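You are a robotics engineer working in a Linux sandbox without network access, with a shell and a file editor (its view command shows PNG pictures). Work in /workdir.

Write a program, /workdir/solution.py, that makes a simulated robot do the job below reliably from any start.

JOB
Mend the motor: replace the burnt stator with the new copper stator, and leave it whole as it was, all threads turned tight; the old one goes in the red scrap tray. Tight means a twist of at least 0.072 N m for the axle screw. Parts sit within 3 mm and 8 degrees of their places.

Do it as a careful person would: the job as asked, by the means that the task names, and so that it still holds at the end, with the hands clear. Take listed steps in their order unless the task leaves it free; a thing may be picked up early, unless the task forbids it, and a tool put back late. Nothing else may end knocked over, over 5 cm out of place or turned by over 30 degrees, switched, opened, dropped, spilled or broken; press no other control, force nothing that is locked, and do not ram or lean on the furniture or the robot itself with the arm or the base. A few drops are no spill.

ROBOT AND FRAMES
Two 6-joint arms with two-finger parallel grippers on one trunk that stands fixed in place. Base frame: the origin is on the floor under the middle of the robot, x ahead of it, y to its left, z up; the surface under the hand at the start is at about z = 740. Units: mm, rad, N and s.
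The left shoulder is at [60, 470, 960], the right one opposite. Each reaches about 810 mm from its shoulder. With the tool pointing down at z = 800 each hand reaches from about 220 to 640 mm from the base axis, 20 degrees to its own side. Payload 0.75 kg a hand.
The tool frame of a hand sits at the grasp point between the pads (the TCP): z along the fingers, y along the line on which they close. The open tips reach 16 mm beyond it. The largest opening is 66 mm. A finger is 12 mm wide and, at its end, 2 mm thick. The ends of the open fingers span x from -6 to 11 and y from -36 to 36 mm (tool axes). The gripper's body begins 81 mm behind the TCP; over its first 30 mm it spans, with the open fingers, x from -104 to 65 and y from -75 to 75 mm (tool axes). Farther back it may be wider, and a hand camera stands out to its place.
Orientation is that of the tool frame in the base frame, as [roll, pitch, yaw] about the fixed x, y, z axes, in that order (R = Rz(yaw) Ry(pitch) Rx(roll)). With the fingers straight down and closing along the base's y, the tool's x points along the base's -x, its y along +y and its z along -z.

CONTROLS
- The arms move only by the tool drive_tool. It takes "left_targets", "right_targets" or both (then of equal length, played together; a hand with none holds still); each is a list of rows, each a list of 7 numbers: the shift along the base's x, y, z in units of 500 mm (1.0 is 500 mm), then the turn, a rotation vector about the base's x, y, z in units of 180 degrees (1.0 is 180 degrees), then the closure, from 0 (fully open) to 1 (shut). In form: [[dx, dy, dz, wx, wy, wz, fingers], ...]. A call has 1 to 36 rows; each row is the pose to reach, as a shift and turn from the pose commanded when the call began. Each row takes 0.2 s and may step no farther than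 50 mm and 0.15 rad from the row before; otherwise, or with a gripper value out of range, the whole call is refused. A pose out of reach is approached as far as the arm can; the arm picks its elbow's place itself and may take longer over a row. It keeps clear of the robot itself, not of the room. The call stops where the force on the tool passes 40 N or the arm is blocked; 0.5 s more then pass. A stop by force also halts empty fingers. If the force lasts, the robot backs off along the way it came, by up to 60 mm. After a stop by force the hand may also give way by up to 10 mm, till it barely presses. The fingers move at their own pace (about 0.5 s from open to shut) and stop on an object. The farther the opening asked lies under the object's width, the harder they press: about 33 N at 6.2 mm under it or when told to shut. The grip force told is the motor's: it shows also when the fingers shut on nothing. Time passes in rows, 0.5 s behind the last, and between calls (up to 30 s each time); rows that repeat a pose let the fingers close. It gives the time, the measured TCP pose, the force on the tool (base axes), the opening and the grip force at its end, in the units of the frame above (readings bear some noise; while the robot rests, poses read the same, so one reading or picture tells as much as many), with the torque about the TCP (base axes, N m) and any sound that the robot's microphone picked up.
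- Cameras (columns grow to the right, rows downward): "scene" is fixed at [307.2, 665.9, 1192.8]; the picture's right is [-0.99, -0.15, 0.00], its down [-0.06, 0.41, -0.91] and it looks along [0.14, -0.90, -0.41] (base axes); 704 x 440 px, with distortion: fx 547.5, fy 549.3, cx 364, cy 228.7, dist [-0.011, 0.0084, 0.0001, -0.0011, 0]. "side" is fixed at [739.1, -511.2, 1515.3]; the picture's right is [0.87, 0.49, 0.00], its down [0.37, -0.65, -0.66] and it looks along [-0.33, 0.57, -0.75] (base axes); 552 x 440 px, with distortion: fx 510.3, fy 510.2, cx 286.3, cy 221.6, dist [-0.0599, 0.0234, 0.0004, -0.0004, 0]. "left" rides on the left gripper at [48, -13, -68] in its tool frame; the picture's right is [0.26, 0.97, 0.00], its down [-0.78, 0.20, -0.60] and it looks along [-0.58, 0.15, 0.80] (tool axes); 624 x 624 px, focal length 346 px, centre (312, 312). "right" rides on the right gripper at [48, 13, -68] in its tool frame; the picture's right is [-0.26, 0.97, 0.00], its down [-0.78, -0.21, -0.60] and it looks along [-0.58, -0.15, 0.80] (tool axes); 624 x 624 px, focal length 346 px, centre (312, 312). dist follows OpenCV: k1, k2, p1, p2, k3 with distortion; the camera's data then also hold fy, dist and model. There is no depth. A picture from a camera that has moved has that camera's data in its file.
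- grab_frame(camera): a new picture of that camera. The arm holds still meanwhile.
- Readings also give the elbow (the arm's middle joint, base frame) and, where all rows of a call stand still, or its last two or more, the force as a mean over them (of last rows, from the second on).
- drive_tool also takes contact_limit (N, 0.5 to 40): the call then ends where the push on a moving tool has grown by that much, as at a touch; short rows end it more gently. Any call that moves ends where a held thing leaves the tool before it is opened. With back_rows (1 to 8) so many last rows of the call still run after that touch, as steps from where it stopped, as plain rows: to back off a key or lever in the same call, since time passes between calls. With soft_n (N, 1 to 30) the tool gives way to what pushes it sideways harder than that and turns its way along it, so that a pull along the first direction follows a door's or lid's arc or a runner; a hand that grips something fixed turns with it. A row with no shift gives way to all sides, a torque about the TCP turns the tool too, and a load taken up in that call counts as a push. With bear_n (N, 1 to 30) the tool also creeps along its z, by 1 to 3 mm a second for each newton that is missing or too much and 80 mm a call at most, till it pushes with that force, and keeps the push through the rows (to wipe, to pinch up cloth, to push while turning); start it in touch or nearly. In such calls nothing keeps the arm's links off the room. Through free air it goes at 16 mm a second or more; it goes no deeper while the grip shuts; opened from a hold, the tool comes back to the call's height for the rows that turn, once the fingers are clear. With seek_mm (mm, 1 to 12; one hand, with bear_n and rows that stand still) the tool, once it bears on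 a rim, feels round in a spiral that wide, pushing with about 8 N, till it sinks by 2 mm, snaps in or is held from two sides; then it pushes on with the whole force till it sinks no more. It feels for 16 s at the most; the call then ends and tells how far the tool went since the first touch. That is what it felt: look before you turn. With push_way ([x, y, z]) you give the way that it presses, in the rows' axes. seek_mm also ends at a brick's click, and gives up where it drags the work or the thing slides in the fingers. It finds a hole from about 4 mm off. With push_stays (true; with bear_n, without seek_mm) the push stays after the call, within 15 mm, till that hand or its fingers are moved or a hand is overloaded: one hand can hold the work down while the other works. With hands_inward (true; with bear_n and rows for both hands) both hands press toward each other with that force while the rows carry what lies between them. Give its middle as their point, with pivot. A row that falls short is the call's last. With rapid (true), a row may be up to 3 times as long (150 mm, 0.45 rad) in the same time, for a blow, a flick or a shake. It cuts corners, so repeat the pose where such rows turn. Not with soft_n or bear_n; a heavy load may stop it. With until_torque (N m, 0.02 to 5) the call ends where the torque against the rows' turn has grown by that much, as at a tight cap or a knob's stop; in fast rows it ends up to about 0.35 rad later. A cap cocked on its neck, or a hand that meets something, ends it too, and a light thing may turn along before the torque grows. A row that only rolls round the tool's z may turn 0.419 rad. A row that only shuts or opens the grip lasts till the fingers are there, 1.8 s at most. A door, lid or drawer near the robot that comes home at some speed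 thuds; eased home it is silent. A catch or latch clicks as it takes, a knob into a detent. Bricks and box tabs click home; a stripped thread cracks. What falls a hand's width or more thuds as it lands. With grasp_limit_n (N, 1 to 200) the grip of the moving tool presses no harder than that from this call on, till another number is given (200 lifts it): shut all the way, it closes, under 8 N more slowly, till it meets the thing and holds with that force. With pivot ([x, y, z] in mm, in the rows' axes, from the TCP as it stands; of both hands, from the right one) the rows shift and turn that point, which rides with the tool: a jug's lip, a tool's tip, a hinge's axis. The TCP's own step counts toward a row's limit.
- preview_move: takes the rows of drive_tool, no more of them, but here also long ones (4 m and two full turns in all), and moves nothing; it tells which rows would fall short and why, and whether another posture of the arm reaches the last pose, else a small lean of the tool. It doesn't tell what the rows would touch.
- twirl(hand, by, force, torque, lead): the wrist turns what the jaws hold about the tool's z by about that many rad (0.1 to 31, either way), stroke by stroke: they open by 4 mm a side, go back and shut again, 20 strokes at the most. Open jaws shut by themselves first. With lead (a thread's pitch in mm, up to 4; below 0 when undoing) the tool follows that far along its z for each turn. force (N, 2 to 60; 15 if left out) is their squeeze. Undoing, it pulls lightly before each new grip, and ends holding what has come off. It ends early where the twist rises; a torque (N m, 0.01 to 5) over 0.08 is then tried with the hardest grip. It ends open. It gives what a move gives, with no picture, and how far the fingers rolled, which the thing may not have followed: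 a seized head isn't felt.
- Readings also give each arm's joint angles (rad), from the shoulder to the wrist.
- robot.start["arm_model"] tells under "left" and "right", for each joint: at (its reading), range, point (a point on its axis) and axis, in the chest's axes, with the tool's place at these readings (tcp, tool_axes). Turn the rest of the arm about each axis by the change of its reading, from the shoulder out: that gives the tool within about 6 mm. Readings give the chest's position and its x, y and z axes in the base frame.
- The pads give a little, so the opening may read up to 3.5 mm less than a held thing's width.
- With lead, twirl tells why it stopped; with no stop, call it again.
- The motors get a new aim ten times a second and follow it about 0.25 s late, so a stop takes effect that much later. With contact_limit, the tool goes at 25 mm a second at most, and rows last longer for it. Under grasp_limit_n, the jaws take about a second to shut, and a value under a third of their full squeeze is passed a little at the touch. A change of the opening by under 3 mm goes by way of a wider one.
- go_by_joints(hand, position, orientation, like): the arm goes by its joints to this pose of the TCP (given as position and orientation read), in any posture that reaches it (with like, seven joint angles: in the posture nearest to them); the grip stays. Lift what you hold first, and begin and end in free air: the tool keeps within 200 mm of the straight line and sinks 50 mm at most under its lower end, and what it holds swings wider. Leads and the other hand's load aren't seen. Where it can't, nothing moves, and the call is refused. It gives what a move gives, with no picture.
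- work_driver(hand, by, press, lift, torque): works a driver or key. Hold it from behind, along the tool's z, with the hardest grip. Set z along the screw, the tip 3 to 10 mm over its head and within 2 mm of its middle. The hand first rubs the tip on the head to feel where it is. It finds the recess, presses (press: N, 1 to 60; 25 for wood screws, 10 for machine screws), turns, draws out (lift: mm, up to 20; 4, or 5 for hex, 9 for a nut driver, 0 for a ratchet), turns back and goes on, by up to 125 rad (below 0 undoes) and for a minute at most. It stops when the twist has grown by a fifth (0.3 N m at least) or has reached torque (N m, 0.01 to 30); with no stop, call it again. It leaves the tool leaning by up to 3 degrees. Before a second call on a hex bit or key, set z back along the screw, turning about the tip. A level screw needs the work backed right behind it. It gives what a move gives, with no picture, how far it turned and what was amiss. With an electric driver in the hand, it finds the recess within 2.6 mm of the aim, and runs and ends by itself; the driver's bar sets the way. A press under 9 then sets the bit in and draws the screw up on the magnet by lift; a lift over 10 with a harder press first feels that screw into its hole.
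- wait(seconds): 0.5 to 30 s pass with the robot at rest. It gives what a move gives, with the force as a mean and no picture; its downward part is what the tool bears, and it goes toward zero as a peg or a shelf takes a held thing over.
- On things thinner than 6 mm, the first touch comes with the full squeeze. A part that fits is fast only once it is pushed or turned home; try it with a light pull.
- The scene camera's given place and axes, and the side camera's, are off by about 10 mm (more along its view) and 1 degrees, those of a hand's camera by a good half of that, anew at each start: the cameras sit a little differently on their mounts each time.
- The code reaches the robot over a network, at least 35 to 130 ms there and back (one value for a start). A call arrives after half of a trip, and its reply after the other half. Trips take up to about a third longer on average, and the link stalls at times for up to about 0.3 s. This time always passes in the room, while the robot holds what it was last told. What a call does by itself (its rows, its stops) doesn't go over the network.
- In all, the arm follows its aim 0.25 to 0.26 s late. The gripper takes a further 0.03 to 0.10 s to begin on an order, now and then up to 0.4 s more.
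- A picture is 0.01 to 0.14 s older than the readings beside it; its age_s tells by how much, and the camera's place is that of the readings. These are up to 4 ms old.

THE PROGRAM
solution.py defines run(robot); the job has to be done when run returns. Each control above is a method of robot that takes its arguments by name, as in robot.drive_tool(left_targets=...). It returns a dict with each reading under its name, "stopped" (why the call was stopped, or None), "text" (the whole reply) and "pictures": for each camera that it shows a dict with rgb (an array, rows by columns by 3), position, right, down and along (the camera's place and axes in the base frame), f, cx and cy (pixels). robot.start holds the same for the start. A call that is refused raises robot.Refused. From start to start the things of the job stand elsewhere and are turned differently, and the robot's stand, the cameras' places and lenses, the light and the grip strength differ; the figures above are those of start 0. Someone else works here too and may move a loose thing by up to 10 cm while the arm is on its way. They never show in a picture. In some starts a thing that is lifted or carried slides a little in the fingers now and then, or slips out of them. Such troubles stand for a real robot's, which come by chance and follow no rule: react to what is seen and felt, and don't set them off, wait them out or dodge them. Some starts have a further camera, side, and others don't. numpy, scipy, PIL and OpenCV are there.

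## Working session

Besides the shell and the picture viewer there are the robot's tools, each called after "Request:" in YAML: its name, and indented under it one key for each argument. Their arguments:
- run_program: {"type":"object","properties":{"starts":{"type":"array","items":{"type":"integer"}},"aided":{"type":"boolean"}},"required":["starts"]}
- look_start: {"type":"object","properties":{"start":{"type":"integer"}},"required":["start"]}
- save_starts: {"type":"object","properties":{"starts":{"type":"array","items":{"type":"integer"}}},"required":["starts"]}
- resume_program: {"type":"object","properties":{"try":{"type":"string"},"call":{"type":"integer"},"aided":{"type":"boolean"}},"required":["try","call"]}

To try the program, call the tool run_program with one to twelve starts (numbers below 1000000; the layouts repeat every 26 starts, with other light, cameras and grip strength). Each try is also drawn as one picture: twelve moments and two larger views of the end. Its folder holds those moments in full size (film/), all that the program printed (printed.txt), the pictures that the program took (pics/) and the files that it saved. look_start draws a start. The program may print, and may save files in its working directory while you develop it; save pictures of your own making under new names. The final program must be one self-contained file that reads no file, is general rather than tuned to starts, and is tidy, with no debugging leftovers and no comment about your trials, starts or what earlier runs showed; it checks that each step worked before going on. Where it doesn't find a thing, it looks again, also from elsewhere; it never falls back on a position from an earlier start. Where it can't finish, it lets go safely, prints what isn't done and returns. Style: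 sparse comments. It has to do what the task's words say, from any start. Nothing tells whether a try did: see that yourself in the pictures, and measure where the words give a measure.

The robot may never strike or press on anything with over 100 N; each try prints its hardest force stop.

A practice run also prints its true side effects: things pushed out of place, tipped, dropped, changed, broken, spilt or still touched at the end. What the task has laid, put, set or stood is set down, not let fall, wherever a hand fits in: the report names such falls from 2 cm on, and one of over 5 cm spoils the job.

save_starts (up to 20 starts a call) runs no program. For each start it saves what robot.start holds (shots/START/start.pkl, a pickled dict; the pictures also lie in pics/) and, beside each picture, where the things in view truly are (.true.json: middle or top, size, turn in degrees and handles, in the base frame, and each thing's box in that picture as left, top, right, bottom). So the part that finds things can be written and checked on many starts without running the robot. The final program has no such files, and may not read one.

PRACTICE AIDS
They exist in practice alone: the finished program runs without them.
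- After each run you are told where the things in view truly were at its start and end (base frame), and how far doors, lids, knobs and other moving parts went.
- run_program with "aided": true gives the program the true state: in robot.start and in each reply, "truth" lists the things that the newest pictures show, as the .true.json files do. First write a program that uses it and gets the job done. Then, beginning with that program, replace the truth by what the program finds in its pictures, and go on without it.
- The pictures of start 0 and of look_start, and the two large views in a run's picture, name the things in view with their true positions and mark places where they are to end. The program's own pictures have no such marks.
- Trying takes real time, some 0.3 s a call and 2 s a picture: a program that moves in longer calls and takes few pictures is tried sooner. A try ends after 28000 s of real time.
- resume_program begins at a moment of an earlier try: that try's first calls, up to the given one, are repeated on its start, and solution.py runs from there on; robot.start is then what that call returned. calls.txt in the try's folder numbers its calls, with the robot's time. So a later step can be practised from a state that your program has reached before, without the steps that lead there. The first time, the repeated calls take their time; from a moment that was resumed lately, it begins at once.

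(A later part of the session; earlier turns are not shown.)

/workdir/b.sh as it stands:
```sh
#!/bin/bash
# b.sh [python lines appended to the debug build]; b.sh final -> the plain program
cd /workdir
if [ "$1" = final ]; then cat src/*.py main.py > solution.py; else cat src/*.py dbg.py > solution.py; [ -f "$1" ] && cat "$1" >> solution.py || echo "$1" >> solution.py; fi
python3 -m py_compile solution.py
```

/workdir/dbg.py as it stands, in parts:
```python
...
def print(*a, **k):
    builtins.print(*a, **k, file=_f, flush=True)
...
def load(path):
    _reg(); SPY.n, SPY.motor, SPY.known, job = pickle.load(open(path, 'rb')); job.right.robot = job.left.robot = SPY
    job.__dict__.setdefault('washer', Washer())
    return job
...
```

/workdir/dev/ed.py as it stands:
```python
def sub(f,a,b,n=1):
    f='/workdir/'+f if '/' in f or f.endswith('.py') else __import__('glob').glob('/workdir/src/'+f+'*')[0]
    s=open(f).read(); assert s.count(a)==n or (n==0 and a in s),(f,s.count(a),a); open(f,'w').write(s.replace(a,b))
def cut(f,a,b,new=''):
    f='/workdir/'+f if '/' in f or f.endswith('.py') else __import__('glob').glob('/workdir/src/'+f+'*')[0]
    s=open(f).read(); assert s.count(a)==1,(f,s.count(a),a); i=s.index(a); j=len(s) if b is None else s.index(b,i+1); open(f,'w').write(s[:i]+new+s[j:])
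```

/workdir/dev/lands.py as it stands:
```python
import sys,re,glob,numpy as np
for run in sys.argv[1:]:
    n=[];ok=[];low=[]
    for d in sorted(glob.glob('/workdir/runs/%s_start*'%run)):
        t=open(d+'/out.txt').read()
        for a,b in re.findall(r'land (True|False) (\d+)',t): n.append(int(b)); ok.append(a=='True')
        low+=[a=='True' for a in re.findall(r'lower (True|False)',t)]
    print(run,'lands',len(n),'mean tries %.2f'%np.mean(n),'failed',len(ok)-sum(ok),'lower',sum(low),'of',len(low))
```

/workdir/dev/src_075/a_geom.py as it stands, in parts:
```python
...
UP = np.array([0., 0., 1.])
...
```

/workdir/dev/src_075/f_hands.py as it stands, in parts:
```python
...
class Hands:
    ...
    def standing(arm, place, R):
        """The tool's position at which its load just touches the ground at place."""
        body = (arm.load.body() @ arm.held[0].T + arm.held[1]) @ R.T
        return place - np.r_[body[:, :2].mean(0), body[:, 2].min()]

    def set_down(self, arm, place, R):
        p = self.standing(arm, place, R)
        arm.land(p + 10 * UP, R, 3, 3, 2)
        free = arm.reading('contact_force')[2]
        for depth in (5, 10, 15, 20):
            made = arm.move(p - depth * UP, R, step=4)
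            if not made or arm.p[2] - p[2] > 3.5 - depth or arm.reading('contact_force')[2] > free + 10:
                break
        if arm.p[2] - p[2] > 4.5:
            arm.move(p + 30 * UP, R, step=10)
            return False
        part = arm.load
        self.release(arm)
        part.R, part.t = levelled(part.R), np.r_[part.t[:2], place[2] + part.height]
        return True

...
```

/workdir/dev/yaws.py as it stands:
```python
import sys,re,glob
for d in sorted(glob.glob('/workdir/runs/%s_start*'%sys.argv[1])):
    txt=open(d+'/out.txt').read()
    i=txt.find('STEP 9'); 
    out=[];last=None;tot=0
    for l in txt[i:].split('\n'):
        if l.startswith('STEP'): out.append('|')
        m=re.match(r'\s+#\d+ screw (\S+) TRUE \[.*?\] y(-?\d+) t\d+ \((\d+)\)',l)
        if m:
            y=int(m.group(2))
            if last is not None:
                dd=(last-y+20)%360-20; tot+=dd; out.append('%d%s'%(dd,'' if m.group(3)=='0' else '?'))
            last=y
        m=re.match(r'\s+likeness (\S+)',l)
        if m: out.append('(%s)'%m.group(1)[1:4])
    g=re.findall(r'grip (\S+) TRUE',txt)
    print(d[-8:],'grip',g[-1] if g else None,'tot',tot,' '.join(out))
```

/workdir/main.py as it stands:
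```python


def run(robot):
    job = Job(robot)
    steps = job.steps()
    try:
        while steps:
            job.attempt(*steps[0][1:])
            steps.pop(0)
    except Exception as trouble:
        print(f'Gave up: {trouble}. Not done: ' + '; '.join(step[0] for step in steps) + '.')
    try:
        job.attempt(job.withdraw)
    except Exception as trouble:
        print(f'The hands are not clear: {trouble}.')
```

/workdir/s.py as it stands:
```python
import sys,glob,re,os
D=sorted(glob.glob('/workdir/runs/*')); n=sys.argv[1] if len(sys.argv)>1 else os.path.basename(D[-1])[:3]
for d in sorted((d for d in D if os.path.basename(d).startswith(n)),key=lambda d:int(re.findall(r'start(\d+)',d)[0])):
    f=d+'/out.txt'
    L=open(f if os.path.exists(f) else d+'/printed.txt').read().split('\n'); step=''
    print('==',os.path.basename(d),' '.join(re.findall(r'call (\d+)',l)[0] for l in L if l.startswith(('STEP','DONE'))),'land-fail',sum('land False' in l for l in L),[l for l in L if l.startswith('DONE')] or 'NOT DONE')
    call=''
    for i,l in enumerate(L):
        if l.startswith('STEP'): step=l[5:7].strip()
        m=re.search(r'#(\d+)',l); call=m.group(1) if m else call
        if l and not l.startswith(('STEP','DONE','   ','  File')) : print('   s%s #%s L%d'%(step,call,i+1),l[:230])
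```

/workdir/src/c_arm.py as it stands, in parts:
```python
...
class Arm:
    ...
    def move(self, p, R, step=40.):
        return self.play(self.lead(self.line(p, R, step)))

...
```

```bash
cd /workdir; python3 s.py 076; python3 dev/lands.py 076; python3 dev/yaws.py 076; awk '/STEP 5/,0' runs/076_start283/out.txt | cut -c1-200 | head -90
```

```text
== 076_start274 0 34 37 90 113 136 178 228 261 285 349 412 416 land-fail 0 ['DONE call 416, 564 s, real 793 s, cpu 27 s, 217 MB']
== 076_start278 0 34 37 84 106 128 153 187 213 248 343 393 397 land-fail 0 ['DONE call 397, 521 s, real 690 s, cpu 26 s, 215 MB']
== 076_start279 0 34 37 87 110 131 154 187 216 241 304 348 352 land-fail 0 ['DONE call 352, 479 s, real 661 s, cpu 28 s, 216 MB']
== 076_start280 0 34 37 88 111 132 157 202 238 266 329 370 374 land-fail 1 ['DONE call 374, 515 s, real 686 s, cpu 24 s, 219 MB']
== 076_start281 0 34 37 98 121 144 167 217 246 275 346 413 418 land-fail 2 ['DONE call 418, 569 s, real 737 s, cpu 26 s, 215 MB']
== 076_start282 0 34 37 91 116 138 163 248 273 298 355 409 413 land-fail 0 ['DONE call 413, 532 s, real 753 s, cpu 32 s, 218 MB']
   s6 #209 L199 the copper stator doesn't lie true in the fingers; trying again
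   s10 #400 L390   #400 512s drive_tool {} stopped in row 7 (right hand): the held thing left the tool; the commanded pose is now the measured one []
== 076_start283 0 34 37 133 159 185 land-fail 1 NOT DONE
   s5 #233 L181 the burnt stator isn't in the tray; trying again
   s5 #270 L212 the burnt stator isn't in the tray; trying again
   s5 #307 L243 the burnt stator isn't in the tray; trying again
   s5 #344 L274 the burnt stator isn't in the tray; trying again
   s5 #381 L305 the burnt stator isn't in the tray; trying again
   s5 #418 L336 Traceback (most recent call last):
   s5 #418 L344 <run_path>.Trouble: the burnt stator isn't in the tray
== 076_start284 0 34 37 118 145 167 212 272 309 413 501 560 564 land-fail 6 ['DONE call 564, 746 s, real 1033 s, cpu 33 s, 215 MB']
   s8 #356 L317 the rotor bell doesn't lie true in the fingers; trying again
   s9 #493 L423   #493 661s drive_tool {} stopped in row 13 (right hand): the held thing left the tool; the commanded pose is now the measured one []
076 lands 330 mean tries 2.06 failed 10 lower 21 of 25
start274 grip 25.0 tot 2197 | 313 314 311 315 312 314 289 | 0 14 (.59) 12 (.69) 0 (.85) 2 (.92) 0 (.91) 1 (.89) |
start278 grip 32.6 tot 2267 | 315 313 315 313 314 312 314 | 0 63 (.26) 2 (.82) 2 (.85) 2 (.80) 2 (.83) |
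start279 grip 32.0 tot 2201 | 311 312 314 314 314 312 301 | 0 15 (.72) 2 (.93) 2 (.87) 4 (.87) |
start280 grip 25.0 tot 2190 | 314 309 315 313 315 313 292 | 0 8 (.83) 6 (.92) 3 (.97) 2 (.91) |
start281 grip 33.8 tot 2205 | 317 314 315 318 317 315 275 | 0 3 (.83) 26 (.38) 1 (.88) 0 (.91) 4 (.89) 0 (.93) |
start282 grip 32.9 tot 2213 | 311 312 315 312 314 314 298 | 0 26 (.40) 6 (.86) 1 (.87) 2 (.92) 2 (.82) |
start283 grip 26.3 tot 0 
start284 grip 23.2 tot 2183 | 314 312 317 309 311 313 175 | 0 112 (.41) 5 (.79) 7 (.83) 6 (.86) 2 (.87) |
STEP 5 put the burnt stator in the tray: call 185, 275 s, real 335 s
    grasp right burnt stator [0.39 0.52 0.1 ]
    #189 travel right 3 [ 2.  1. 90.] yaw 30 lean 6 miss [-1.  3.  1.]
      shift [-0.44 -0.05 -0.  ]
      land True 1 at [ 1.74  1.01 69.24] miss [-1.15 -1.13 -1.68] [-0.3  0.4 -0.1] sag [  0. -23.  -8.   0.  -2.  -1.]
      shift [ 0.6   0.24 -0.  ]
      land True 1 at [ 1.74  1.01 45.24] miss [ 0.55 -0.18 -0.3 ] [ 0.2 -0.2  0. ] sag [  0. -22. -11.  -0.   2.  -0.]
      shift [ 0.36 -0.33  0.  ]
    #195 gripped [ 1.52  1.25 43.34] w 39.9
    lifted [-0.16  0.75 83.83] w 40.3 held [2.07 0.   1.14]
    spot right 0.66 [-156.4   147.99   -6.  ]
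    #201 travel right 3 [-155.  149.   87.] yaw 30 lean 6 miss [ 0. -3. -2.]
      #202 fit scrap tray m1.00 s0.97 n35 [-153.51  148.41   17.38] d [ 2.89  0.42 -2.95] [0.9 0.5] y79.8 TRUE [-156.  147.    6.] y-100 t0 (0)
    #203 travel right 1 [-155.  149.   57.] yaw 30 lean 6 miss [ 1. -2.  1.]
      land True 1 at [-154.72  148.96   22.34] miss [ 0.9  -0.88  0.02] [ 0.2  0.2 -0.1] sag [  2. -20. -11.  -2.   3.   1.]
    spot right 0.59 [-154.21  144.47   -6.  ]
    #207 travel right 1 [-153.  145.   87.] yaw 30 lean 6 miss [-0. -0. -5.]
      #208 fit scrap tray m1.00 s0.91 n32 [-153.78  148.09   16.17] d [-0.27 -0.31 -1.21] [1.1 0.2] y79.8 TRUE [-156.  148.    6.] y-100 t0 (0)
    #209 travel right 1 [-153.  145.   57.] yaw 30 lean 6 miss [ 1. -1.  1.]
      land True 1 at [-152.53  145.44   22.34] miss [-0.51  0.11 -0.09] [-0.2 -0.3  0.1] sag [  1. -20. -11.   0.   3.   0.]
    spot right 0.56 [-154.49  144.16   -6.  ]
    #213 travel right 1 [-153.  145.   87.] yaw 30 lean 6 miss [-1. -2. -8.]
      #214 fit scrap tray m0.99 s0.86 n32 [-153.46  147.57   20.79] d [ 0.33 -0.52  4.62] [-0.5  0.2] y80.0 TRUE [-156.  148.    6.] y-100 t0 (0)
    #215 travel right 1 [-153.  145.   57.] yaw 30 lean 6 miss [ 2. -0. -3.]
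      land True 1 at [-152.81  145.13   22.34] miss [-1.34  0.01 -1.48] [-0.2 -0.1  0.1] sag [  0. -21. -11.   1.   4.  -0.]
    spot right 0.68 [-154.15  143.63   -6.  ]
    #219 travel right 1 [-152.  145.   87.] yaw 30 lean 6 miss [-1. -3. -7.]
      #220 fit scrap tray m1.00 s0.89 n33 [-153.21  149.06   17.27] d [ 0.25  1.49 -3.52] [ 1.1 -0. ] y79.9 TRUE [-156.  148.    6.] y-100 t0 (0)
    #221 travel right 1 [-152.  145.   57.] yaw 30 lean 6 miss [-0. -2.  2.]
      land True 1 at [-152.47  144.6    22.34] miss [-1.79 -2.28 -1.69] [-0.5  0.2 -0. ] sag [ -0. -20. -14.   1.   3.  -1.]
    spot right 0.59 [-153.91  145.12   -6.  ]
    #225 travel right 1 [-152.  146.   87.] yaw 30 lean 6 miss [-1. -2. -5.]
      #226 fit scrap tray m1.00 s0.79 n27 [-153.36  147.33   20.72] d [-0.15 -1.73  3.46] [-0.1  0.1] y80.0 TRUE [-156.  148.    6.] y-100 t0 (0)
    #227 travel right 1 [-152.  146.   57.] yaw 30 lean 6 miss [1. 0. 1.]
      land True 1 at [-152.23  146.1    22.34] miss [1.62 0.88 0.42] [ 0.2 -0.1 -0.2] sag [  0. -21. -11.   1.   3.  -1.]
    spot right 0.67 [-153.36  147.33   -6.  ]
    #231 travel right 1 [-152.  148.   87.] yaw 30 lean 6 miss [-2. -3. -7.]
      #232 fit scrap tray m1.00 s0.91 n32 [-153.2   149.1    17.65] d [ 0.16  1.77 -3.08] [ 1.1 -0. ] y79.9 TRUE [-156.  148.    6.] y-100 t0 (0)
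    #233 travel right 1 [-152.  148.   57.] yaw 30 lean 6 miss [-1.  1. -3.]
      land True 1 at [-151.68  148.3    22.34] miss [ 0.58 -0.41 -1.99] [-0.   0.2 -0.1] sag [  1. -22. -11.   1.   2.  -1.]
the burnt stator isn't in the tray; trying again
    spot right 0.60 [-153.9   145.16   -6.  ]
    #238 travel right 1 [-152.  146.   87.] yaw 30 lean 6 miss [-1. -1. -4.]
      #239 fit scrap tray m1.00 s0.89 n31 [-153.17  149.01   17.5 ] d [ 0.02 -0.09 -0.14] [1.  0.1] y79.8 TRUE [-156.  148.    6.] y-100 t0 (0)
    #240 travel right 1 [-152.  146.   57.] yaw 30 lean 6 miss [ 0. -1. -0.]
      land True 1 at [-152.22  146.13   22.34] miss [-0.33 -1.51 -1.46] [ 0.1 -0.   0. ] sag [  1. -20. -15.   1.   5.  -1.]
    spot right 0.60 [-153.88  145.07   -6.  ]
    #244 travel right 1 [-152.  146.   87.] yaw 30 lean 6 miss [-2. -2. -6.]
      #245 fit scrap tray m0.99 s0.89 n31 [-153.38  147.77   20.45] d [-0.21 -1.24  2.95] [-0.3  0.1] y80.1 TRUE [-156.  148.    6.] y-100 t0 (0)
    #246 travel right 1 [-152.  146.   57.] yaw 30 lean 6 miss [-1. -1. -0.]
      land True 1 at [-152.2   146.04   22.34] miss [ 0.87 -0.8  -1.68] [0.  0.1 0. ] sag [  1. -21. -15.   0.   6.  -0.]
    spot right 0.67 [-154.07  143.83   -6.  ]
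    #250 travel right 1 [-152.  145.   87.] yaw 30 lean 6 miss [-3. -3. -4.]
      #251 fit scrap tray m1.00 s0.95 n36 [-153.09  149.48   17.21] d [ 0.29  1.72 -3.24] [0.9 0. ] y80.0 TRUE [-156.  148.    6.] y-100 t0 (0)
    #252 travel right 1 [-152.  145.   57.] yaw 30 lean 6 miss [-1. -1.  0.]
      land True 1 at [-152.39  144.8    22.34] miss [-1.66 -1.57 -2.49] [-0.5  0.2  0.1] sag [  1. -21. -16.   1.   6.  -0.]
    spot right 0.59 [-153.79  145.54   -6.  ]
    #256 travel right 1 [-152.  147.   87.] yaw 30 lean 6 miss [-0. -2. -4.]
      #257 fit scrap tray m1.00 s0.89 n31 [-152.83  149.67   17.2 ] d [ 0.26  0.18 -0.01] [1.  0.4] y80.0 TRUE [-156.  148.    6.] y-100 t0 (0)
    #258 travel right 1 [-152.  147.   57.] yaw 30 lean 6 miss [-1.  2.  3.]
      land True 1 at [-152.11  146.52   22.34] miss [-0.21 -1.75  1.01] [-0.2  0.3  0.1] sag [  1. -20. -18.  -0.   5.   1.]
    spot right 0.59 [-153.53  145.73   -6.  ]
    #262 travel right 1 [-152.  147.   87.] yaw 30 lean 6 miss [-2.  1. -2.]
      #263 fit scrap tray m1.00 s0.94 n34 [-153.01  149.38   16.85] d [-0.18 -0.28 -0.35] [1. 0.] y79.9 TRUE [-156.  149.    6.] y-100 t0 (0)
    #264 travel right 1 [-152.  147.   57.] yaw 30 lean 6 miss [0. 1. 0.]
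      land True 1 at [-151.85  146.7    22.34] miss [-0.48  1.06  0.03] [ 0.3 -0.2 -0.2] sag [  1. -19. -19.   0.   7.  -0.]
    spot right 0.58 [-153.72  145.45   -6.  ]
    #268 travel right 1 [-152.  146.   87.] yaw 30 lean 6 miss [ 0. -2. -4.]
      #269 fit scrap tray m1.00 s0.91 n31 [-152.82  149.68   17.26] d [0.19 0.3  0.41] [0.9 0.3] y79.8 TRUE [-156.  149.    6.] y-100 t0 (0)
    #270 travel right 1 [-152.  146.   57.] yaw 30 lean 6 miss [ 1. -1. -0.]
      land True 1 at [-152.03  146.42   22.34] miss [-0.38 -0.55 -0.9 ] [-0.2  0.2 -0.1] sag [  1. -20. -18.   0.   5.  -0.]
the burnt stator isn't in the tray; trying again
    spot right 0.59 [-153.53  145.75   -6.  ]
    #275 travel right 1 [-152.  147.   87.] yaw 30 lean 6 miss [-1.  1. -2.]
      #276 fit scrap tray m0.99 s0.80 n28 [-153.12  148.6    20.8 ] d [-0.3  -1.09  3.53] [-0.1  0.1] y80.1 TRUE [-156.  149.    6.] y-100 t0 (0)
    #277 travel right 1 [-152.  147.   57.] yaw 30 lean 6 miss [-0. -1.  2.]
      land True 1 at [-151.85  146.72   22.34] miss [-0.07  0.65  0.63] [ 0.3 -0.1  0. ] sag [  1. -20. -19.  -0.   7.  -0.]
    spot right 0.68 [-153.81  144.66   -6.  ]
    #281 travel right 1 [-152.  146.   87.] yaw 30 lean 6 miss [-3. -2. -3.]
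      #282 fit scrap tray m1.00 s0.97 n34 [-152.82  150.06   17.61] d [ 0.3   1.46 -3.19] [0.8 0.4] y80.0 TRUE [-156.  149.    6.] y-100 t0 (0)
    #283 travel right 1 [-152.  146.   57.] yaw 30 lean 6 miss [-0.  0.  2.]
      land True 1 at [-152.13  145.63   22.34] miss [1.21 0.84 1.72] [ 0.2 -0.1 -0.1] sag [  1. -20. -17.  -0.   6.  -1.]
    spot right 0.60 [-153.51  146.12   -6.  ]
    #287 travel right 1 [-152.  147.   87.] yaw 30 lean 6 miss [-0. -1. -4.]
      #288 fit scrap tray m1.00 s0.91 n32 [-152.42  149.82   17.38] d [ 0.39 -0.24 -0.23] [ 1.1 -0. ] y79.9 TRUE [-155.  149.    6.] y-100 t0 (0)
    #289 travel right 1 [-152.  147.   57.] yaw 30 lean 6 miss [ 0. -1. -0.]
      land True 1 at [-151.83  147.09   22.34] miss [ 1.23 -0.01  0.32] [ 0.1 -0.  -0.1] sag [  2. -20. -17.  -0.   6.  -0.]
    spot right 0.59 [-153.12  145.89   -6.  ]
    #293 travel right 1 [-151.  147.   87.] yaw 30 lean 6 miss [-2. -2. -5.]
      #294 fit scrap tray m1.00 s0.88 n30 [-152.96  147.51   18.95] d [-0.54 -2.31  1.56] [2.  0.6] y79.9 TRUE [-155.  149.    6.] y-100 t0 (0)
```

View /workdir/runs/076_start283/film.png

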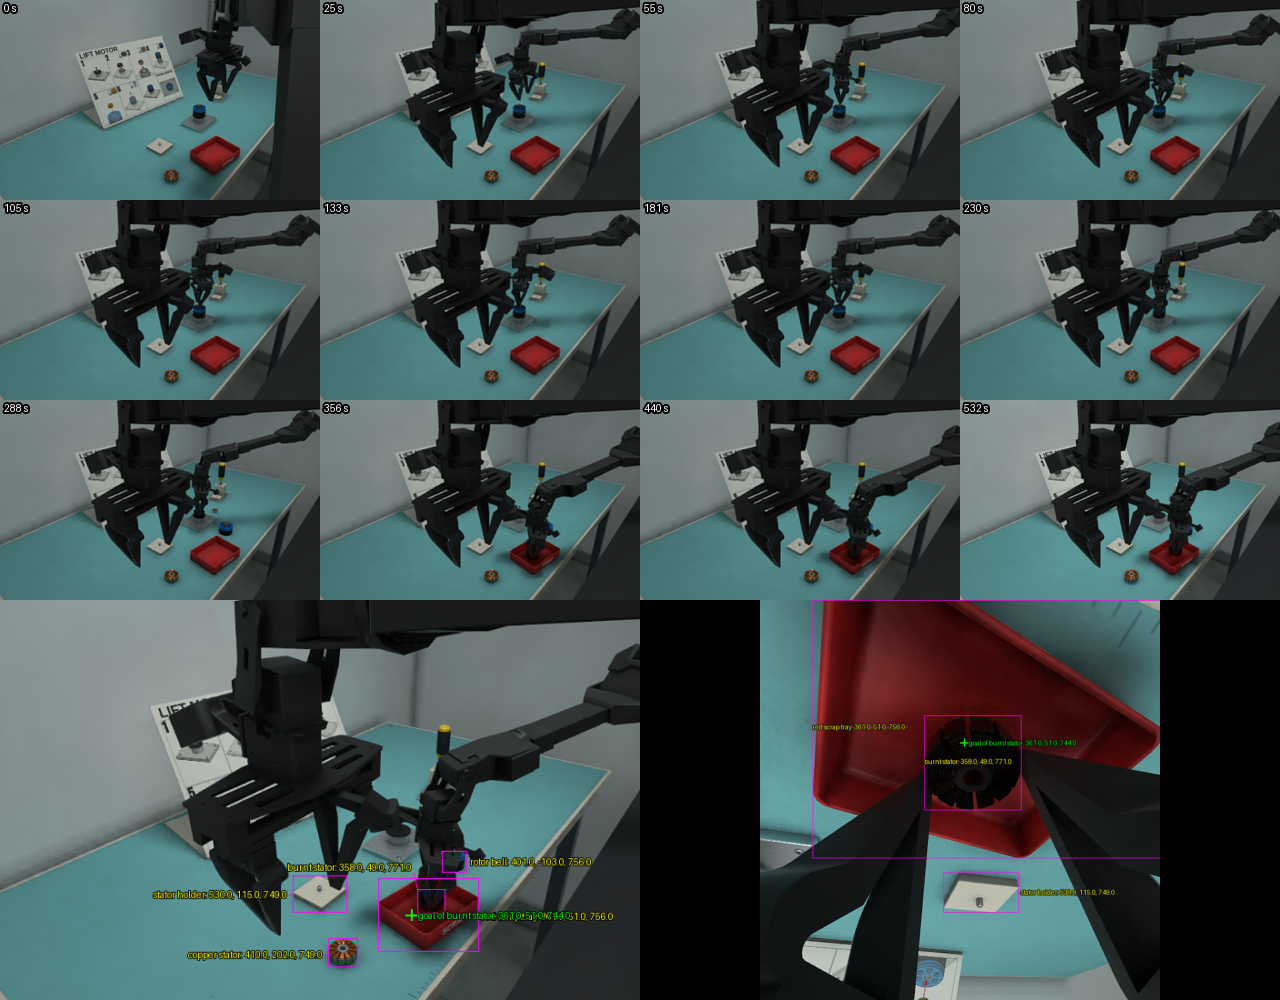

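```bash
cd /workdir; python3 - <<'E'
import pickle,numpy as np
np.set_printoptions(precision=2,suppress=True,linewidth=200)
T=pickle.load(open('runs/076_start283/trace.pkl','rb'))
for t in T:
    if 193<=t['n']<=225 or t['n']>418: print(t['n'],t['by'],t['p'],t['F'],t['w'])
L=pickle.load(open('runs/076_start283/log.pkl','rb'))
for l in L:
    if 190<=l['n']<=240:
        p,R=l['pose']; c=np.array(l['truth']['burnt stator'][0])-l['motor']
        print(l['n'],p,'true centre',c,l['truth']['burnt stator'][1:],'in tool',(c+[0,0,8.5]-p)@R)
E
awk '/STEP 3/,/STEP 5/' runs/076_start283/out.txt | grep "release\|fit" | cut -c1-200
```

```text
193 land [ 2.29  0.82 44.94] [2.9, 2.3, 3.1] 56.4
195 grip [ 1.52  1.25 43.34] [7.0, 5.3, 6.7] 39.9
196 move [ 0.52  1.07 46.72] [4.0, 2.4, -7.7] 39.9
197 move [-0.13  0.7  54.61] [15.1, 12.6, -4.6] 40.3
198 move [-0.16  0.75 83.83] [0.7, 0.1, -6.2] 40.3
199 move [-2.32 -1.39 93.49] [1.1, 0.8, -6.7] 40.3
200 travel [-157.59  146.01   96.64] [-9.2, -16.8, -1.7] 40.3
201 move [-154.5   146.25   85.05] [-8.3, -14.8, -0.6] 40.3
203 travel [-153.9   147.28   58.49] [-0.2, -0.9, 1.8] 40.3
204 land [-153.81  148.07   22.36] [2.0, 2.5, 2.0] 40.3
205 move [-151.63  151.17   20.39] [-6.2, -13.0, 14.1] 40.3
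206 move [-157.27  148.4    37.29] [0.5, 0.1, -6.3] 40.3
207 travel [-152.7   144.95   82.44] [3.0, 5.4, -4.9] 40.3
209 travel [-151.84  144.53   58.81] [2.1, 3.3, 1.9] 40.3
210 land [-153.05  145.55   22.26] [1.9, 2.8, 2.3] 40.3
211 move [-150.53  149.24   20.21] [-6.6, -11.9, 13.3] 40.1
212 move [-154.59  143.83   35.61] [0.4, 0.4, -5.8] 39.9
213 travel [-154.14  143.3    79.74] [0.8, 0.4, -6.7] 39.9
215 travel [-151.14  144.92   54.21] [1.7, 2.6, 1.3] 39.9
216 land [-154.15  145.14   20.86] [2.4, 2.8, 2.4] 39.9
217 move [-151.34  150.32   19.73] [-1.9, -2.7, 13.0] 39.9
218 move [-155.4   142.42   37.82] [-1.4, -1.1, -5.7] 39.9
219 travel [-153.85  141.87   80.65] [0.2, 0.1, -6.6] 39.9
221 travel [-152.55  142.7    59.32] [0.8, 2.0, 2.0] 39.9
222 land [-154.26  142.32   20.65] [-5.9, -10.6, 3.5] 39.9
223 move [-150.33  148.64   19.7 ] [-7.4, -12.5, 13.1] 39.9
224 move [-154.08  145.24   39.13] [9.8, 18.3, -6.2] 39.9
225 travel [-152.82  144.12   81.95] [0.7, 1.2, -6.0] 39.9
419 land [-154.81  150.09   25.47] [1.3, 3.4, 2.1] 40.0
420 land [-152.9   148.8    25.16] [1.3, 2.7, 3.1] 40.0
421 move [-151.51  151.37   22.2 ] [-5.5, -11.0, 14.7] 40.0
422 move [-156.17  149.58   41.24] [5.8, 9.5, -6.5] 40.0
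190 [ 1.52  3.88 90.77] true centre [ 0.  0. 34.] (-88.0, 0) in tool [ 8.38 -2.8  47.64]
192 [-0.   -0.36 67.57] true centre [ 0.  0. 34.] (-88.0, 0) in tool [ 2.07  0.35 24.98]
194 [ 1.93  1.15 44.94] true centre [ 0.  0. 34.] (-88.0, 0) in tool [ 2.49 -0.03  2.2 ]
202 [-154.5   146.25   85.05] true centre [-154.  146.   67.] (-83.0, 0) in tool [ 0.57 -0.43  9.54]
208 [-152.7   144.95   82.44] true centre [-152.  145.   66.] (-83.0, 2) in tool [ 0.07 -0.23  7.96]
214 [-154.14  143.3    79.74] true centre [-154.  142.   62.] (-83.0, 2) in tool [ 1.34 -1.1   9.17]
220 [-153.85  141.87   80.65] true centre [-154.  141.   63.] (-83.0, 2) in tool [ 1.39 -0.61  9.07]
226 [-152.82  144.12   81.95] true centre [-153.  143.   65.] (-83.0, 2) in tool [ 1.48 -0.81  8.35]
232 [-154.03  145.51   80.16] true centre [-154.  144.   63.] (-83.0, 2) in tool [ 1.53 -1.29  8.56]
239 [-152.92  145.21   82.86] true centre [-153.  144.   66.] (-83.0, 1) in tool [ 1.48 -0.98  8.26]
      #136 fit rotor bell m0.90 s0.96 n101 [ 0.04 -0.12 57.99] d [ 0.04 -0.12 -0.01] [-0.2  0.7] y1.4 TRUE [ 0.  0. 42.] y-88 t0 (0)
      #138 fit rotor bell m0.86 s0.97 n102 [-0.1 -0.1 58.1] d [-0.14  0.02  0.11] [-0.2  0.6] y1.3 TRUE [ 0.  0. 42.] y-88 t0 (0)
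      #145 fit rotor bell m0.78 s0.91 n86 [-0.29 -0.6  58.29] d [-0.19 -0.5   0.19] [-0.   0.5] y1.9 TRUE [ 0.  0. 42.] y-88 t0 (0)
      #153 fit rotor bell m0.95 s0.83 n65 [-115.67   -4.81   62.5 ] d [ 0.26  0.07 -0.8 ] [ 0.3 -0.9] y0.3 TRUE [-115.   -4.   46.] y-90 t0 (0)
      #153 fit rotor bell m0.94 s0.72 n56 [-115.86   -4.89   62.77] d [-0.19 -0.08  0.26] [ 0.1 -0.5] y0.3 TRUE [-115.   -4.   46.] y-90 t0 (0)
    #155 release at [-115.2    -4.06   21.63] F [-1.5, -1.2, 12.1]
      #159 fit rotor bell m0.94 s0.87 n92 [-114.87   -3.82   21.75] d [ 0.43  0.25 -0.25] [-0.3  0. ] y-0.2 TRUE [-114.   -3.    6.] y-90 t0 (0)
      #163 fit bearing m0.72 s0.88 n111 [-1.05 -0.22 53.4 ] d [-1.05 -0.22  0.4 ] [ 0. -0.] y-0.0 TRUE [ 0.  0. 48.] y-88 t0 (0)
      #165 fit bearing m0.73 s0.85 n107 [-0.89 -0.41 53.49] d [ 0.17 -0.19  0.09] [ 0.  -0.1] y-0.0 TRUE [ 0.  0. 48.] y-88 t0 (0)
      #171 fit bearing m0.74 s0.79 n100 [-0.91 -0.48 53.5 ] d [-0.02 -0.06  0.  ] [-0.2  0.1] y-0.0 TRUE [ 0.  0. 48.] y-88 t0 (0)
      #179 fit bearing m0.94 s0.83 n92 [  -6.98 -111.16   41.93] d [ 1.15  0.67 -0.31] [-0.8 -0. ] y-0.7 TRUE [  -6. -111.   36.] y-92 t1 (0)
      #179 fit bearing m0.94 s0.84 n93 [  -6.93 -111.14   41.83] d [ 0.05  0.02 -0.1 ] [-0.1 -0.3] y-0.7 TRUE [  -6. -111.   36.] y-92 t1 (0)
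    #181 release at [  -7.85 -113.72    1.27] F [-12.9, -8.6, 12.2]
      #185 fit bearing m0.92 s0.94 n119 [  -7.64 -113.77    0.68] d [ 0.21 -0.15 -0.32] [-0.   0.4] y-0.2 TRUE [  -7. -113.   -5.] y-91 t0 (0)
```

```bash
cd /workdir; grep -n "land False\|^STEP" runs/076_start284/out.txt | cut -c1-200; awk '/STEP 8/,/STEP 9/' runs/076_start284/out.txt | grep -v shift | cut -c1-190 | head -70; awk '/STEP 2/,/STEP 3/' runs/076_start283/out.txt | grep land | cut -c1-190
```

```text
1:STEP 0 look over the table: call 0, 0 s, real 1 s
26:STEP 1 measure the motor: call 34, 43 s, real 72 s
35:STEP 2 undo the screw: call 37, 55 s, real 81 s
62:      land False 6 at [-0.36 -1.07 86.06] miss [1.33 1.12 2.65] [ 0.4 -0.2  0.1] sag [  1. -25.  -7.   1.   0.   0.]
94:STEP 3 take off the rotor bell: call 118, 187 s, real 222 s
115:STEP 4 take off the bearing: call 145, 222 s, real 274 s
136:STEP 5 put the burnt stator in the tray: call 167, 244 s, real 308 s
171:STEP 6 put on the copper stator: call 212, 300 s, real 382 s
234:STEP 7 put on the bearing: call 272, 375 s, real 476 s
254:      land False 6 at [ 1.08  1.77 79.78] miss [0.08 1.42 2.77] [ 0.1  0.  -0.2] sag [  0. -30.   7.   1.  -6.  -0.]
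272:STEP 8 put on the rotor bell: call 309, 416 s, real 541 s
292:      land False 6 at [ 1.18  1.96 75.68] miss [0.89 1.29 2.51] [ 0.3 -0.2  0.3] sag [  1. -28.  -5.   1.  -2.   1.]
348:      land False 6 at [ 1.33  2.4  75.57] miss [ 1.36  0.86 -2.57] [-0.1  0.1  0.1] sag [  1. -32.   5.   1.  -4.   0.]
353:      land False 6 at [ 1.31  2.39 75.64] miss [-1.16 -0.78  0.86] [ 0.1 -0.  -0.1] sag [  0. -32.   3.   1.  -5.  -3.]
371:STEP 9 turn the screw in: call 413, 540 s, real 789 s
378:      land False 6 at [ 1.06  1.06 87.8 ] miss [ 0.89  1.6  -0.86] [0.1 0.1 0.1] sag [  1. -30.   2.   1.  -4.   1.]
429:STEP 10 turn the screw tight: call 501, 668 s, real 937 s
469:STEP 11 withdraw: call 560, 736 s, real 1025 s
STEP 8 put on the rotor bell: call 309, 416 s, real 541 s
    grasp right rotor bell [0.38 1.05 0.09]
    grasp left rotor bell [0.42 5.24 0.1 ]
    grasp right rotor bell [0.38 1.05 0.09]
    #311 travel right 1 [-114.   -4.   65.] yaw 60 lean 5 miss [-1.  3.  0.]
      #312 fit rotor bell m0.97 s0.96 n99 [-115.78   -5.93   21.45] d [-0.64 -0.29 -0.55] [ 0.4 -0.7] y-0.3 TRUE [-115.   -6.    6.] y-90 t0 (0)
      land True 1 at [-114.75   -4.15   43.69] miss [0.63 1.83 1.7 ] [ 0.1 -0.2 -0. ] sag [ -1. -22.  -3.   1.  -1.  -2.]
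      #314 fit rotor bell m0.95 s0.89 n92 [-115.45   -5.98   21.92] d [ 0.33 -0.06  0.47] [ 0.4 -0.3] y-0.1 TRUE [-115.   -6.    6.] y-90 t0 (0)
      land True 1 at [-114.42   -4.21   20.16] miss [0.61 0.36 0.15] [ 0.1  0.2 -0.1] sag [ -0. -23.  -1.  -0.  -2.  -1.]
      #316 fit rotor bell m0.87 s0.83 n74 [-115.31   -5.73   22.  ] d [0.14 0.26 0.08] [ 0.4 -0.2] y-0.6 TRUE [-115.   -6.    6.] y-90 t0 (0)
    #317 gripped [-114.12   -3.85   19.8 ] w 48.6
    lifted [-114.8    -4.89   38.91] w 48.6 held [ 2.01  0.   -2.39]
      #319 fit rotor bell m0.88 s0.88 n65 [-115.92   -6.8    40.97] d [-0.03  0.   -0.15] [ 0.5 -0.8] y0.4 TRUE [-115.   -6.   25.] y-90 t0 (0)
      #319 fit rotor bell m0.86 s0.79 n58 [-116.     -6.88   41.32] d [-0.09 -0.08  0.35] [-0.3 -0.1] y0.2 TRUE [-115.   -6.   25.] y-90 t0 (0)
      held [ 2.11  0.07 -2.61] [0.3 5.2] w 48.6
    #322 travel right 3 [  1.   2. 109.] yaw 60 lean 5 miss [-1. -1. -3.]
      #323 fit rotor bell m0.93 s0.92 n67 [ -0.59  -0.91 107.36] d [ 0.06  0.08 -0.26] [ 0.3 -0.1] y0.1 TRUE [ 0.  0. 92.] y-90 t1 (0)
      #323 fit rotor bell m0.92 s0.88 n64 [ -0.63  -0.96 107.52] d [-0.04 -0.05  0.16] [-0.1  0.2] y0.0 TRUE [ 0.  0. 92.] y-90 t1 (0)
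      held [ 2.08  0.06 -2.51] [0.3 5. ] w 48.6
      land False 6 at [ 1.18  1.96 75.68] miss [0.89 1.29 2.51] [ 0.3 -0.2  0.3] sag [  1. -28.  -5.   1.  -2.   1.]
      #330 fit rotor bell m0.86 s0.86 n63 [ 0.91  1.31 80.38] d [ 0.02  0.03 -0.12] [ 0.6 -0.5] y0.2 TRUE [ 1.  2. 64.] y-90 t0 (0)
      #330 fit rotor bell m0.86 s0.88 n64 [ 0.92  1.31 80.41] d [ 0.   -0.    0.03] [ 0.5 -0.4] y0.2 TRUE [ 1.  2. 64.] y-90 t0 (0)
      held [ 2.05  0.05 -2.43] [0.3 4.8] w 48.6
      land True 2 at [ 1.16  1.93 75.75] miss [0.31 0.27 0.75] [-0.1  0.2 -0.1] sag [  1. -29.   0.   1.  -6.   0.]
      #333 fit rotor bell m0.85 s0.81 n59 [ 0.29  0.23 78.92] d [-0.03 -0.05  0.17] [-0.5  0.4] y-0.4 TRUE [ 0.  1. 63.] y-90 t1 (0)
      #333 fit rotor bell m0.85 s0.84 n61 [ 0.3   0.26 78.83] d [ 0.01  0.03 -0.09] [-0.3  0.3] y-0.5 TRUE [ 0.  1. 63.] y-90 t1 (0)
      held [ 2.07  0.06 -2.5 ] [0.3 5. ] w 48.6
    lower False 3 [1.21 1.95 6.87] F [3.0, 1.8, 15.1]
      land True 6 at [ 1.17  1.96 75.68] miss [-0.   -0.31  1.5 ] [ 0.2 -0.2 -0. ] sag [  1. -25.  -6.   1.  -3.   0.]
      #344 fit rotor bell m0.81 s0.83 n60 [ 0.29  0.23 80.11] d [0.3  0.55 0.63] [-3.8  2. ] y0.0 TRUE [ 1.  0. 64.] y-90 t5 (0)
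      held [ 1.39  0.08 -3.07] [0.4 9.6] w 48.5
      land True 1 at [ 0.98  1.61 75.2 ] miss [-0.28  0.29 -0.46] [ 0.1 -0.  -0.1] sag [  0. -25.  -7.   0.  -2.   0.]
      #346 fit rotor bell m0.88 s0.89 n64 [-0.66 -0.45 77.65] d [-0.37 -0.74  0.11] [ 2.8 -1.4] y0.0 TRUE [ 0.  1. 61.] y-90 t3 (0)
      #346 fit rotor bell m0.83 s0.56 n40 [-0.87 -0.55 78.14] d [-0.21 -0.1   0.49] [ 0.5 -0.3] y-0.8 TRUE [ 0.  1. 61.] y-90 t3 (0)
      held [ 2.29  0.17 -3.84] [0.4 9.2] w 48.5
    lower False 2 [ 2.63  4.3  14.98] F [-4.0, -2.6, 6.3]
      land True 6 at [ 1.52  2.44 74.58] miss [0.45 0.27 1.33] [ 0.2 -0.2 -0.1] sag [  0. -28.  -1.   1.  -5.   0.]
      #356 fit rotor bell m0.71 s0.79 n59 [ 1.91  2.62 79.14] d [ 1.47  2.37 -0.18] [-6.1  3.4] y0.1 TRUE [ 1.  1. 63.] y-89 t7 (0)
      held [-0.43  0.04 -3.2 ] [ 0.3 16.4] w 48.5
the rotor bell doesn't lie true in the fingers; trying again
      #358 fit rotor bell m0.89 s0.83 n64 [  0.88   0.95 121.34] d [ 0.13  0.1  -0.17] [-6.5  3.9] y-0.0 TRUE [  0.   0. 106.] y-89 t8 (0)
      #358 fit rotor bell m0.88 s0.85 n63 [  0.73   0.7  121.64] d [-0.16 -0.25  0.3 ] [-6.7  4.1] y-0.1 TRUE [  0.   0. 106.] y-89 t8 (0)
      held [-0.3  -0.01 -3.35] [ 0.2 16.5] w 48.5
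    spot right 0.58 [-116.   -4.  -10.]
    #360 travel right 2 [-116.   -3.   59.] yaw 60 lean 16 miss [1. 1. 1.]
      #361 fit rotor bell m0.94 s0.77 n59 [-114.79   -3.19   62.75] d [ 0.09  0.19 -0.16] [ 0.3 -0.3] y-0.2 TRUE [-114.   -3.   46.] y-90 t0 (0)
      #361 fit rotor bell m0.93 s0.78 n58 [-114.89   -3.41   62.93] d [-0.1  -0.22  0.19] [ 0.1 -0.1] y-0.3 TRUE [-114.   -3.   46.] y-90 t0 (0)
      held [-0.28 -0.02 -3.38] [ 0.  16.6] w 48.5
      land True 1 at [-115.63   -3.37   28.75] miss [0.37 0.54 0.34] [0.1 0.1 0.2] sag [  1. -23.  -5.  -5.  -1.   6.]
    #363 release at [-115.01   -3.51   22.43] F [-2.4, -3.4, 15.6]
      #367 fit rotor bell m0.93 s0.86 n91 [-114.97   -3.45   22.7 ] d [0.12 0.16 0.7 ] [-0.1 -0.1] y-0.5 TRUE [-115.   -3.    6.] y-90 t0 (0)
    grasp right rotor bell [0.38 1.05 0.09]
    grasp left rotor bell [0.41 5.24 0.1 ]
    grasp right rotor bell [0.38 1.05 0.09]
    #369 travel right 1 [-114.   -2.   66.] yaw 59 lean 5 miss [ 0. -2.  0.]
      #370 fit rotor bell m0.97 s0.97 n99 [-114.74   -3.31   22.11] d [ 0.23  0.13 -0.59] [ 0.5 -0.5] y-0.5 TRUE [-115.   -3.    6.] y-90 t0 (0)
      land True 1 at [-113.7    -1.54   44.34] miss [ 0.97 -0.69  1.  ] [-0.1 -0.1 -0.1] sag [  2. -22.  -4.  -4.  -2.   5.]
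      #372 fit rotor bell m0.95 s0.94 n97 [-115.01   -3.2    21.7 ] d [-0.27  0.11 -0.41] [ 0.4 -0.4] y-0.5 TRUE [-115.   -3.    6.] y-90 t0 (0)
      land True 5 at [-113.97   -1.43   19.94] miss [ 0.86  0.16 -0.18] [ 0.2 -0.1 -0.1] sag [  2. -23.   0.  -0.  -3.   3.]
      #378 fit rotor bell m0.87 s0.83 n75 [-115.18   -3.26   22.06] d [-0.17 -0.06  0.36] [ 0.3 -0.3] y-0.2 TRUE [-115.   -3.    6.] y-90 t0 (0)
    #379 gripped [-113.12   -0.92   19.68] w 48.1
    lifted [-114.18   -2.58   36.85] w 48.1 held [ 2.81  0.   -2.67]
      #381 fit rotor bell m0.86 s0.88 n63 [-115.53   -5.01   39.38] d [0.18 0.18 0.1 ] [-0.  -1.2] y-0.0 TRUE [-115.   -5.   23.] y-90 t1 (0)
      #381 fit rotor bell m0.86 s0.74 n53 [-115.52   -5.     39.35] d [ 0.01  0.01 -0.03] [-0.5 -0. ] y-0.1 TRUE [-115.   -5.   23.] y-90 t1 (0)
      held [ 2.54 -0.07 -2.72] [-0.2  5.2] w 48.1
    #383 travel right 2 [  1.   2. 109.] yaw 60 lean 5 miss [-1. -3. -2.]
      #384 fit rotor bell m0.91 s0.85 n61 [ -0.73  -3.09 108.99] d [ 0.01  0.09 -0.19] [-0.1 -0.2] y-0.7 TRUE [-1. -3. 93.] y-90 t1 (0)
      #384 fit rotor bell m0.91 s0.88 n63 [ -0.75  -3.15 109.12] d [-0.02 -0.06  0.13] [-0.3  0.1] y-0.5 TRUE [-1. -3. 93.] y-90 t1 (0)
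      held [ 2.52 -0.05 -2.66] [-0.1  5. ] w 48.1
      land False 6 at [ 1.33  2.4  75.57] miss [ 1.36  0.86 -2.57] [-0.1  0.1  0.1] sag [  1. -32.   5.   1.  -4.   0.]
      land False 6 at [-0.69 -1.   85.1 ] miss [-0.76 -1.08 -1.9 ] [-0.5  0.   0.1] sag [  0. -25.  -9.   1.   3.   1.]
      land True 6 at [-0.66 -0.86 85.1 ] miss [0.87 0.07 1.72] [ 0.1 -0.3 -0.1] sag [  1. -21. -17.   1.   6.   1.]
      land True 2 at [-0.64 -0.96 85.1 ] miss [-0.52  0.97  0.01] [-0.1 -0.1  0. ] sag [  1. -22. -15.   1.   4.   1.]
      land True 6 at [-0.62 -0.97 85.1 ] miss [-0.52  0.57  1.22] [ 0.2  0.1 -0. ] sag [  2. -19. -15.  -0.   7.   3.]
      land True 6 at [-0.94 -0.9  85.1 ] miss [-1.19  0.3   0.3 ] [-0.3  0.2  0.2] sag [  1. -18. -18.   1.   7.   2.]
      land True 2 at [-1.   -1.26 85.1 ] miss [ 0.25  1.04 -0.7 ] [-0.1  0.2 -0.2] sag [  1. -22. -10.   1.   3.   2.]
      land True 3 at [-0.91 -0.99 85.75] miss [ 0.23 -0.11  0.87] [ 0.  -0.2 -0.2] sag [  1. -26.  -3.   1.  -1.   2.]
      land True 3 at [-0.68 -1.17 86.42] miss [-0.76  0.6   0.1 ] [ 0.3 -0.  -0. ] sag [  1. -24. -11.   2.   4.   2.]
      land True 5 at [-0.83 -1.04 86.4 ] miss [-0.1  -0.05  0.42] [ 0.1 -0.2  0.2] sag [  2. -23. -10.   1.   2.   3.]
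      land True 3 at [-0.73 -1.03 86.6 ] miss [ 0.76 -0.47 -0.39] [-0.  -0.  -0.1] sag [  2. -20. -16.   1.   5.   2.]
```

```bash
cd /workdir; python3 - <<'E'
exec(open('/workdir/dev/ed.py').read())
sub('f', '''    def set_down(self, arm, place, R):
        p = self.standing(arm, place, R)
''', '''    def set_down(self, arm, place, R):
        """Let go once the load touches the ground, which is sooner if it has slid down in the fingers unmeasured."""
        part, p = arm.load, self.standing(arm, place, R)
''')
sub('f', '''        if arm.p[2] - p[2] > 4.5:
            arm.move(p + 30 * UP, R, step=10)
            return False
        part = arm.load
''', '''        if arm.p[2] - p[2] > (4.5 if part.measured else 15):
            arm.move(p + 30 * UP, R, step=10)
            return False
''')
E
./b.sh "MAX_CALLS=1000"
```

```text
(no output)
```

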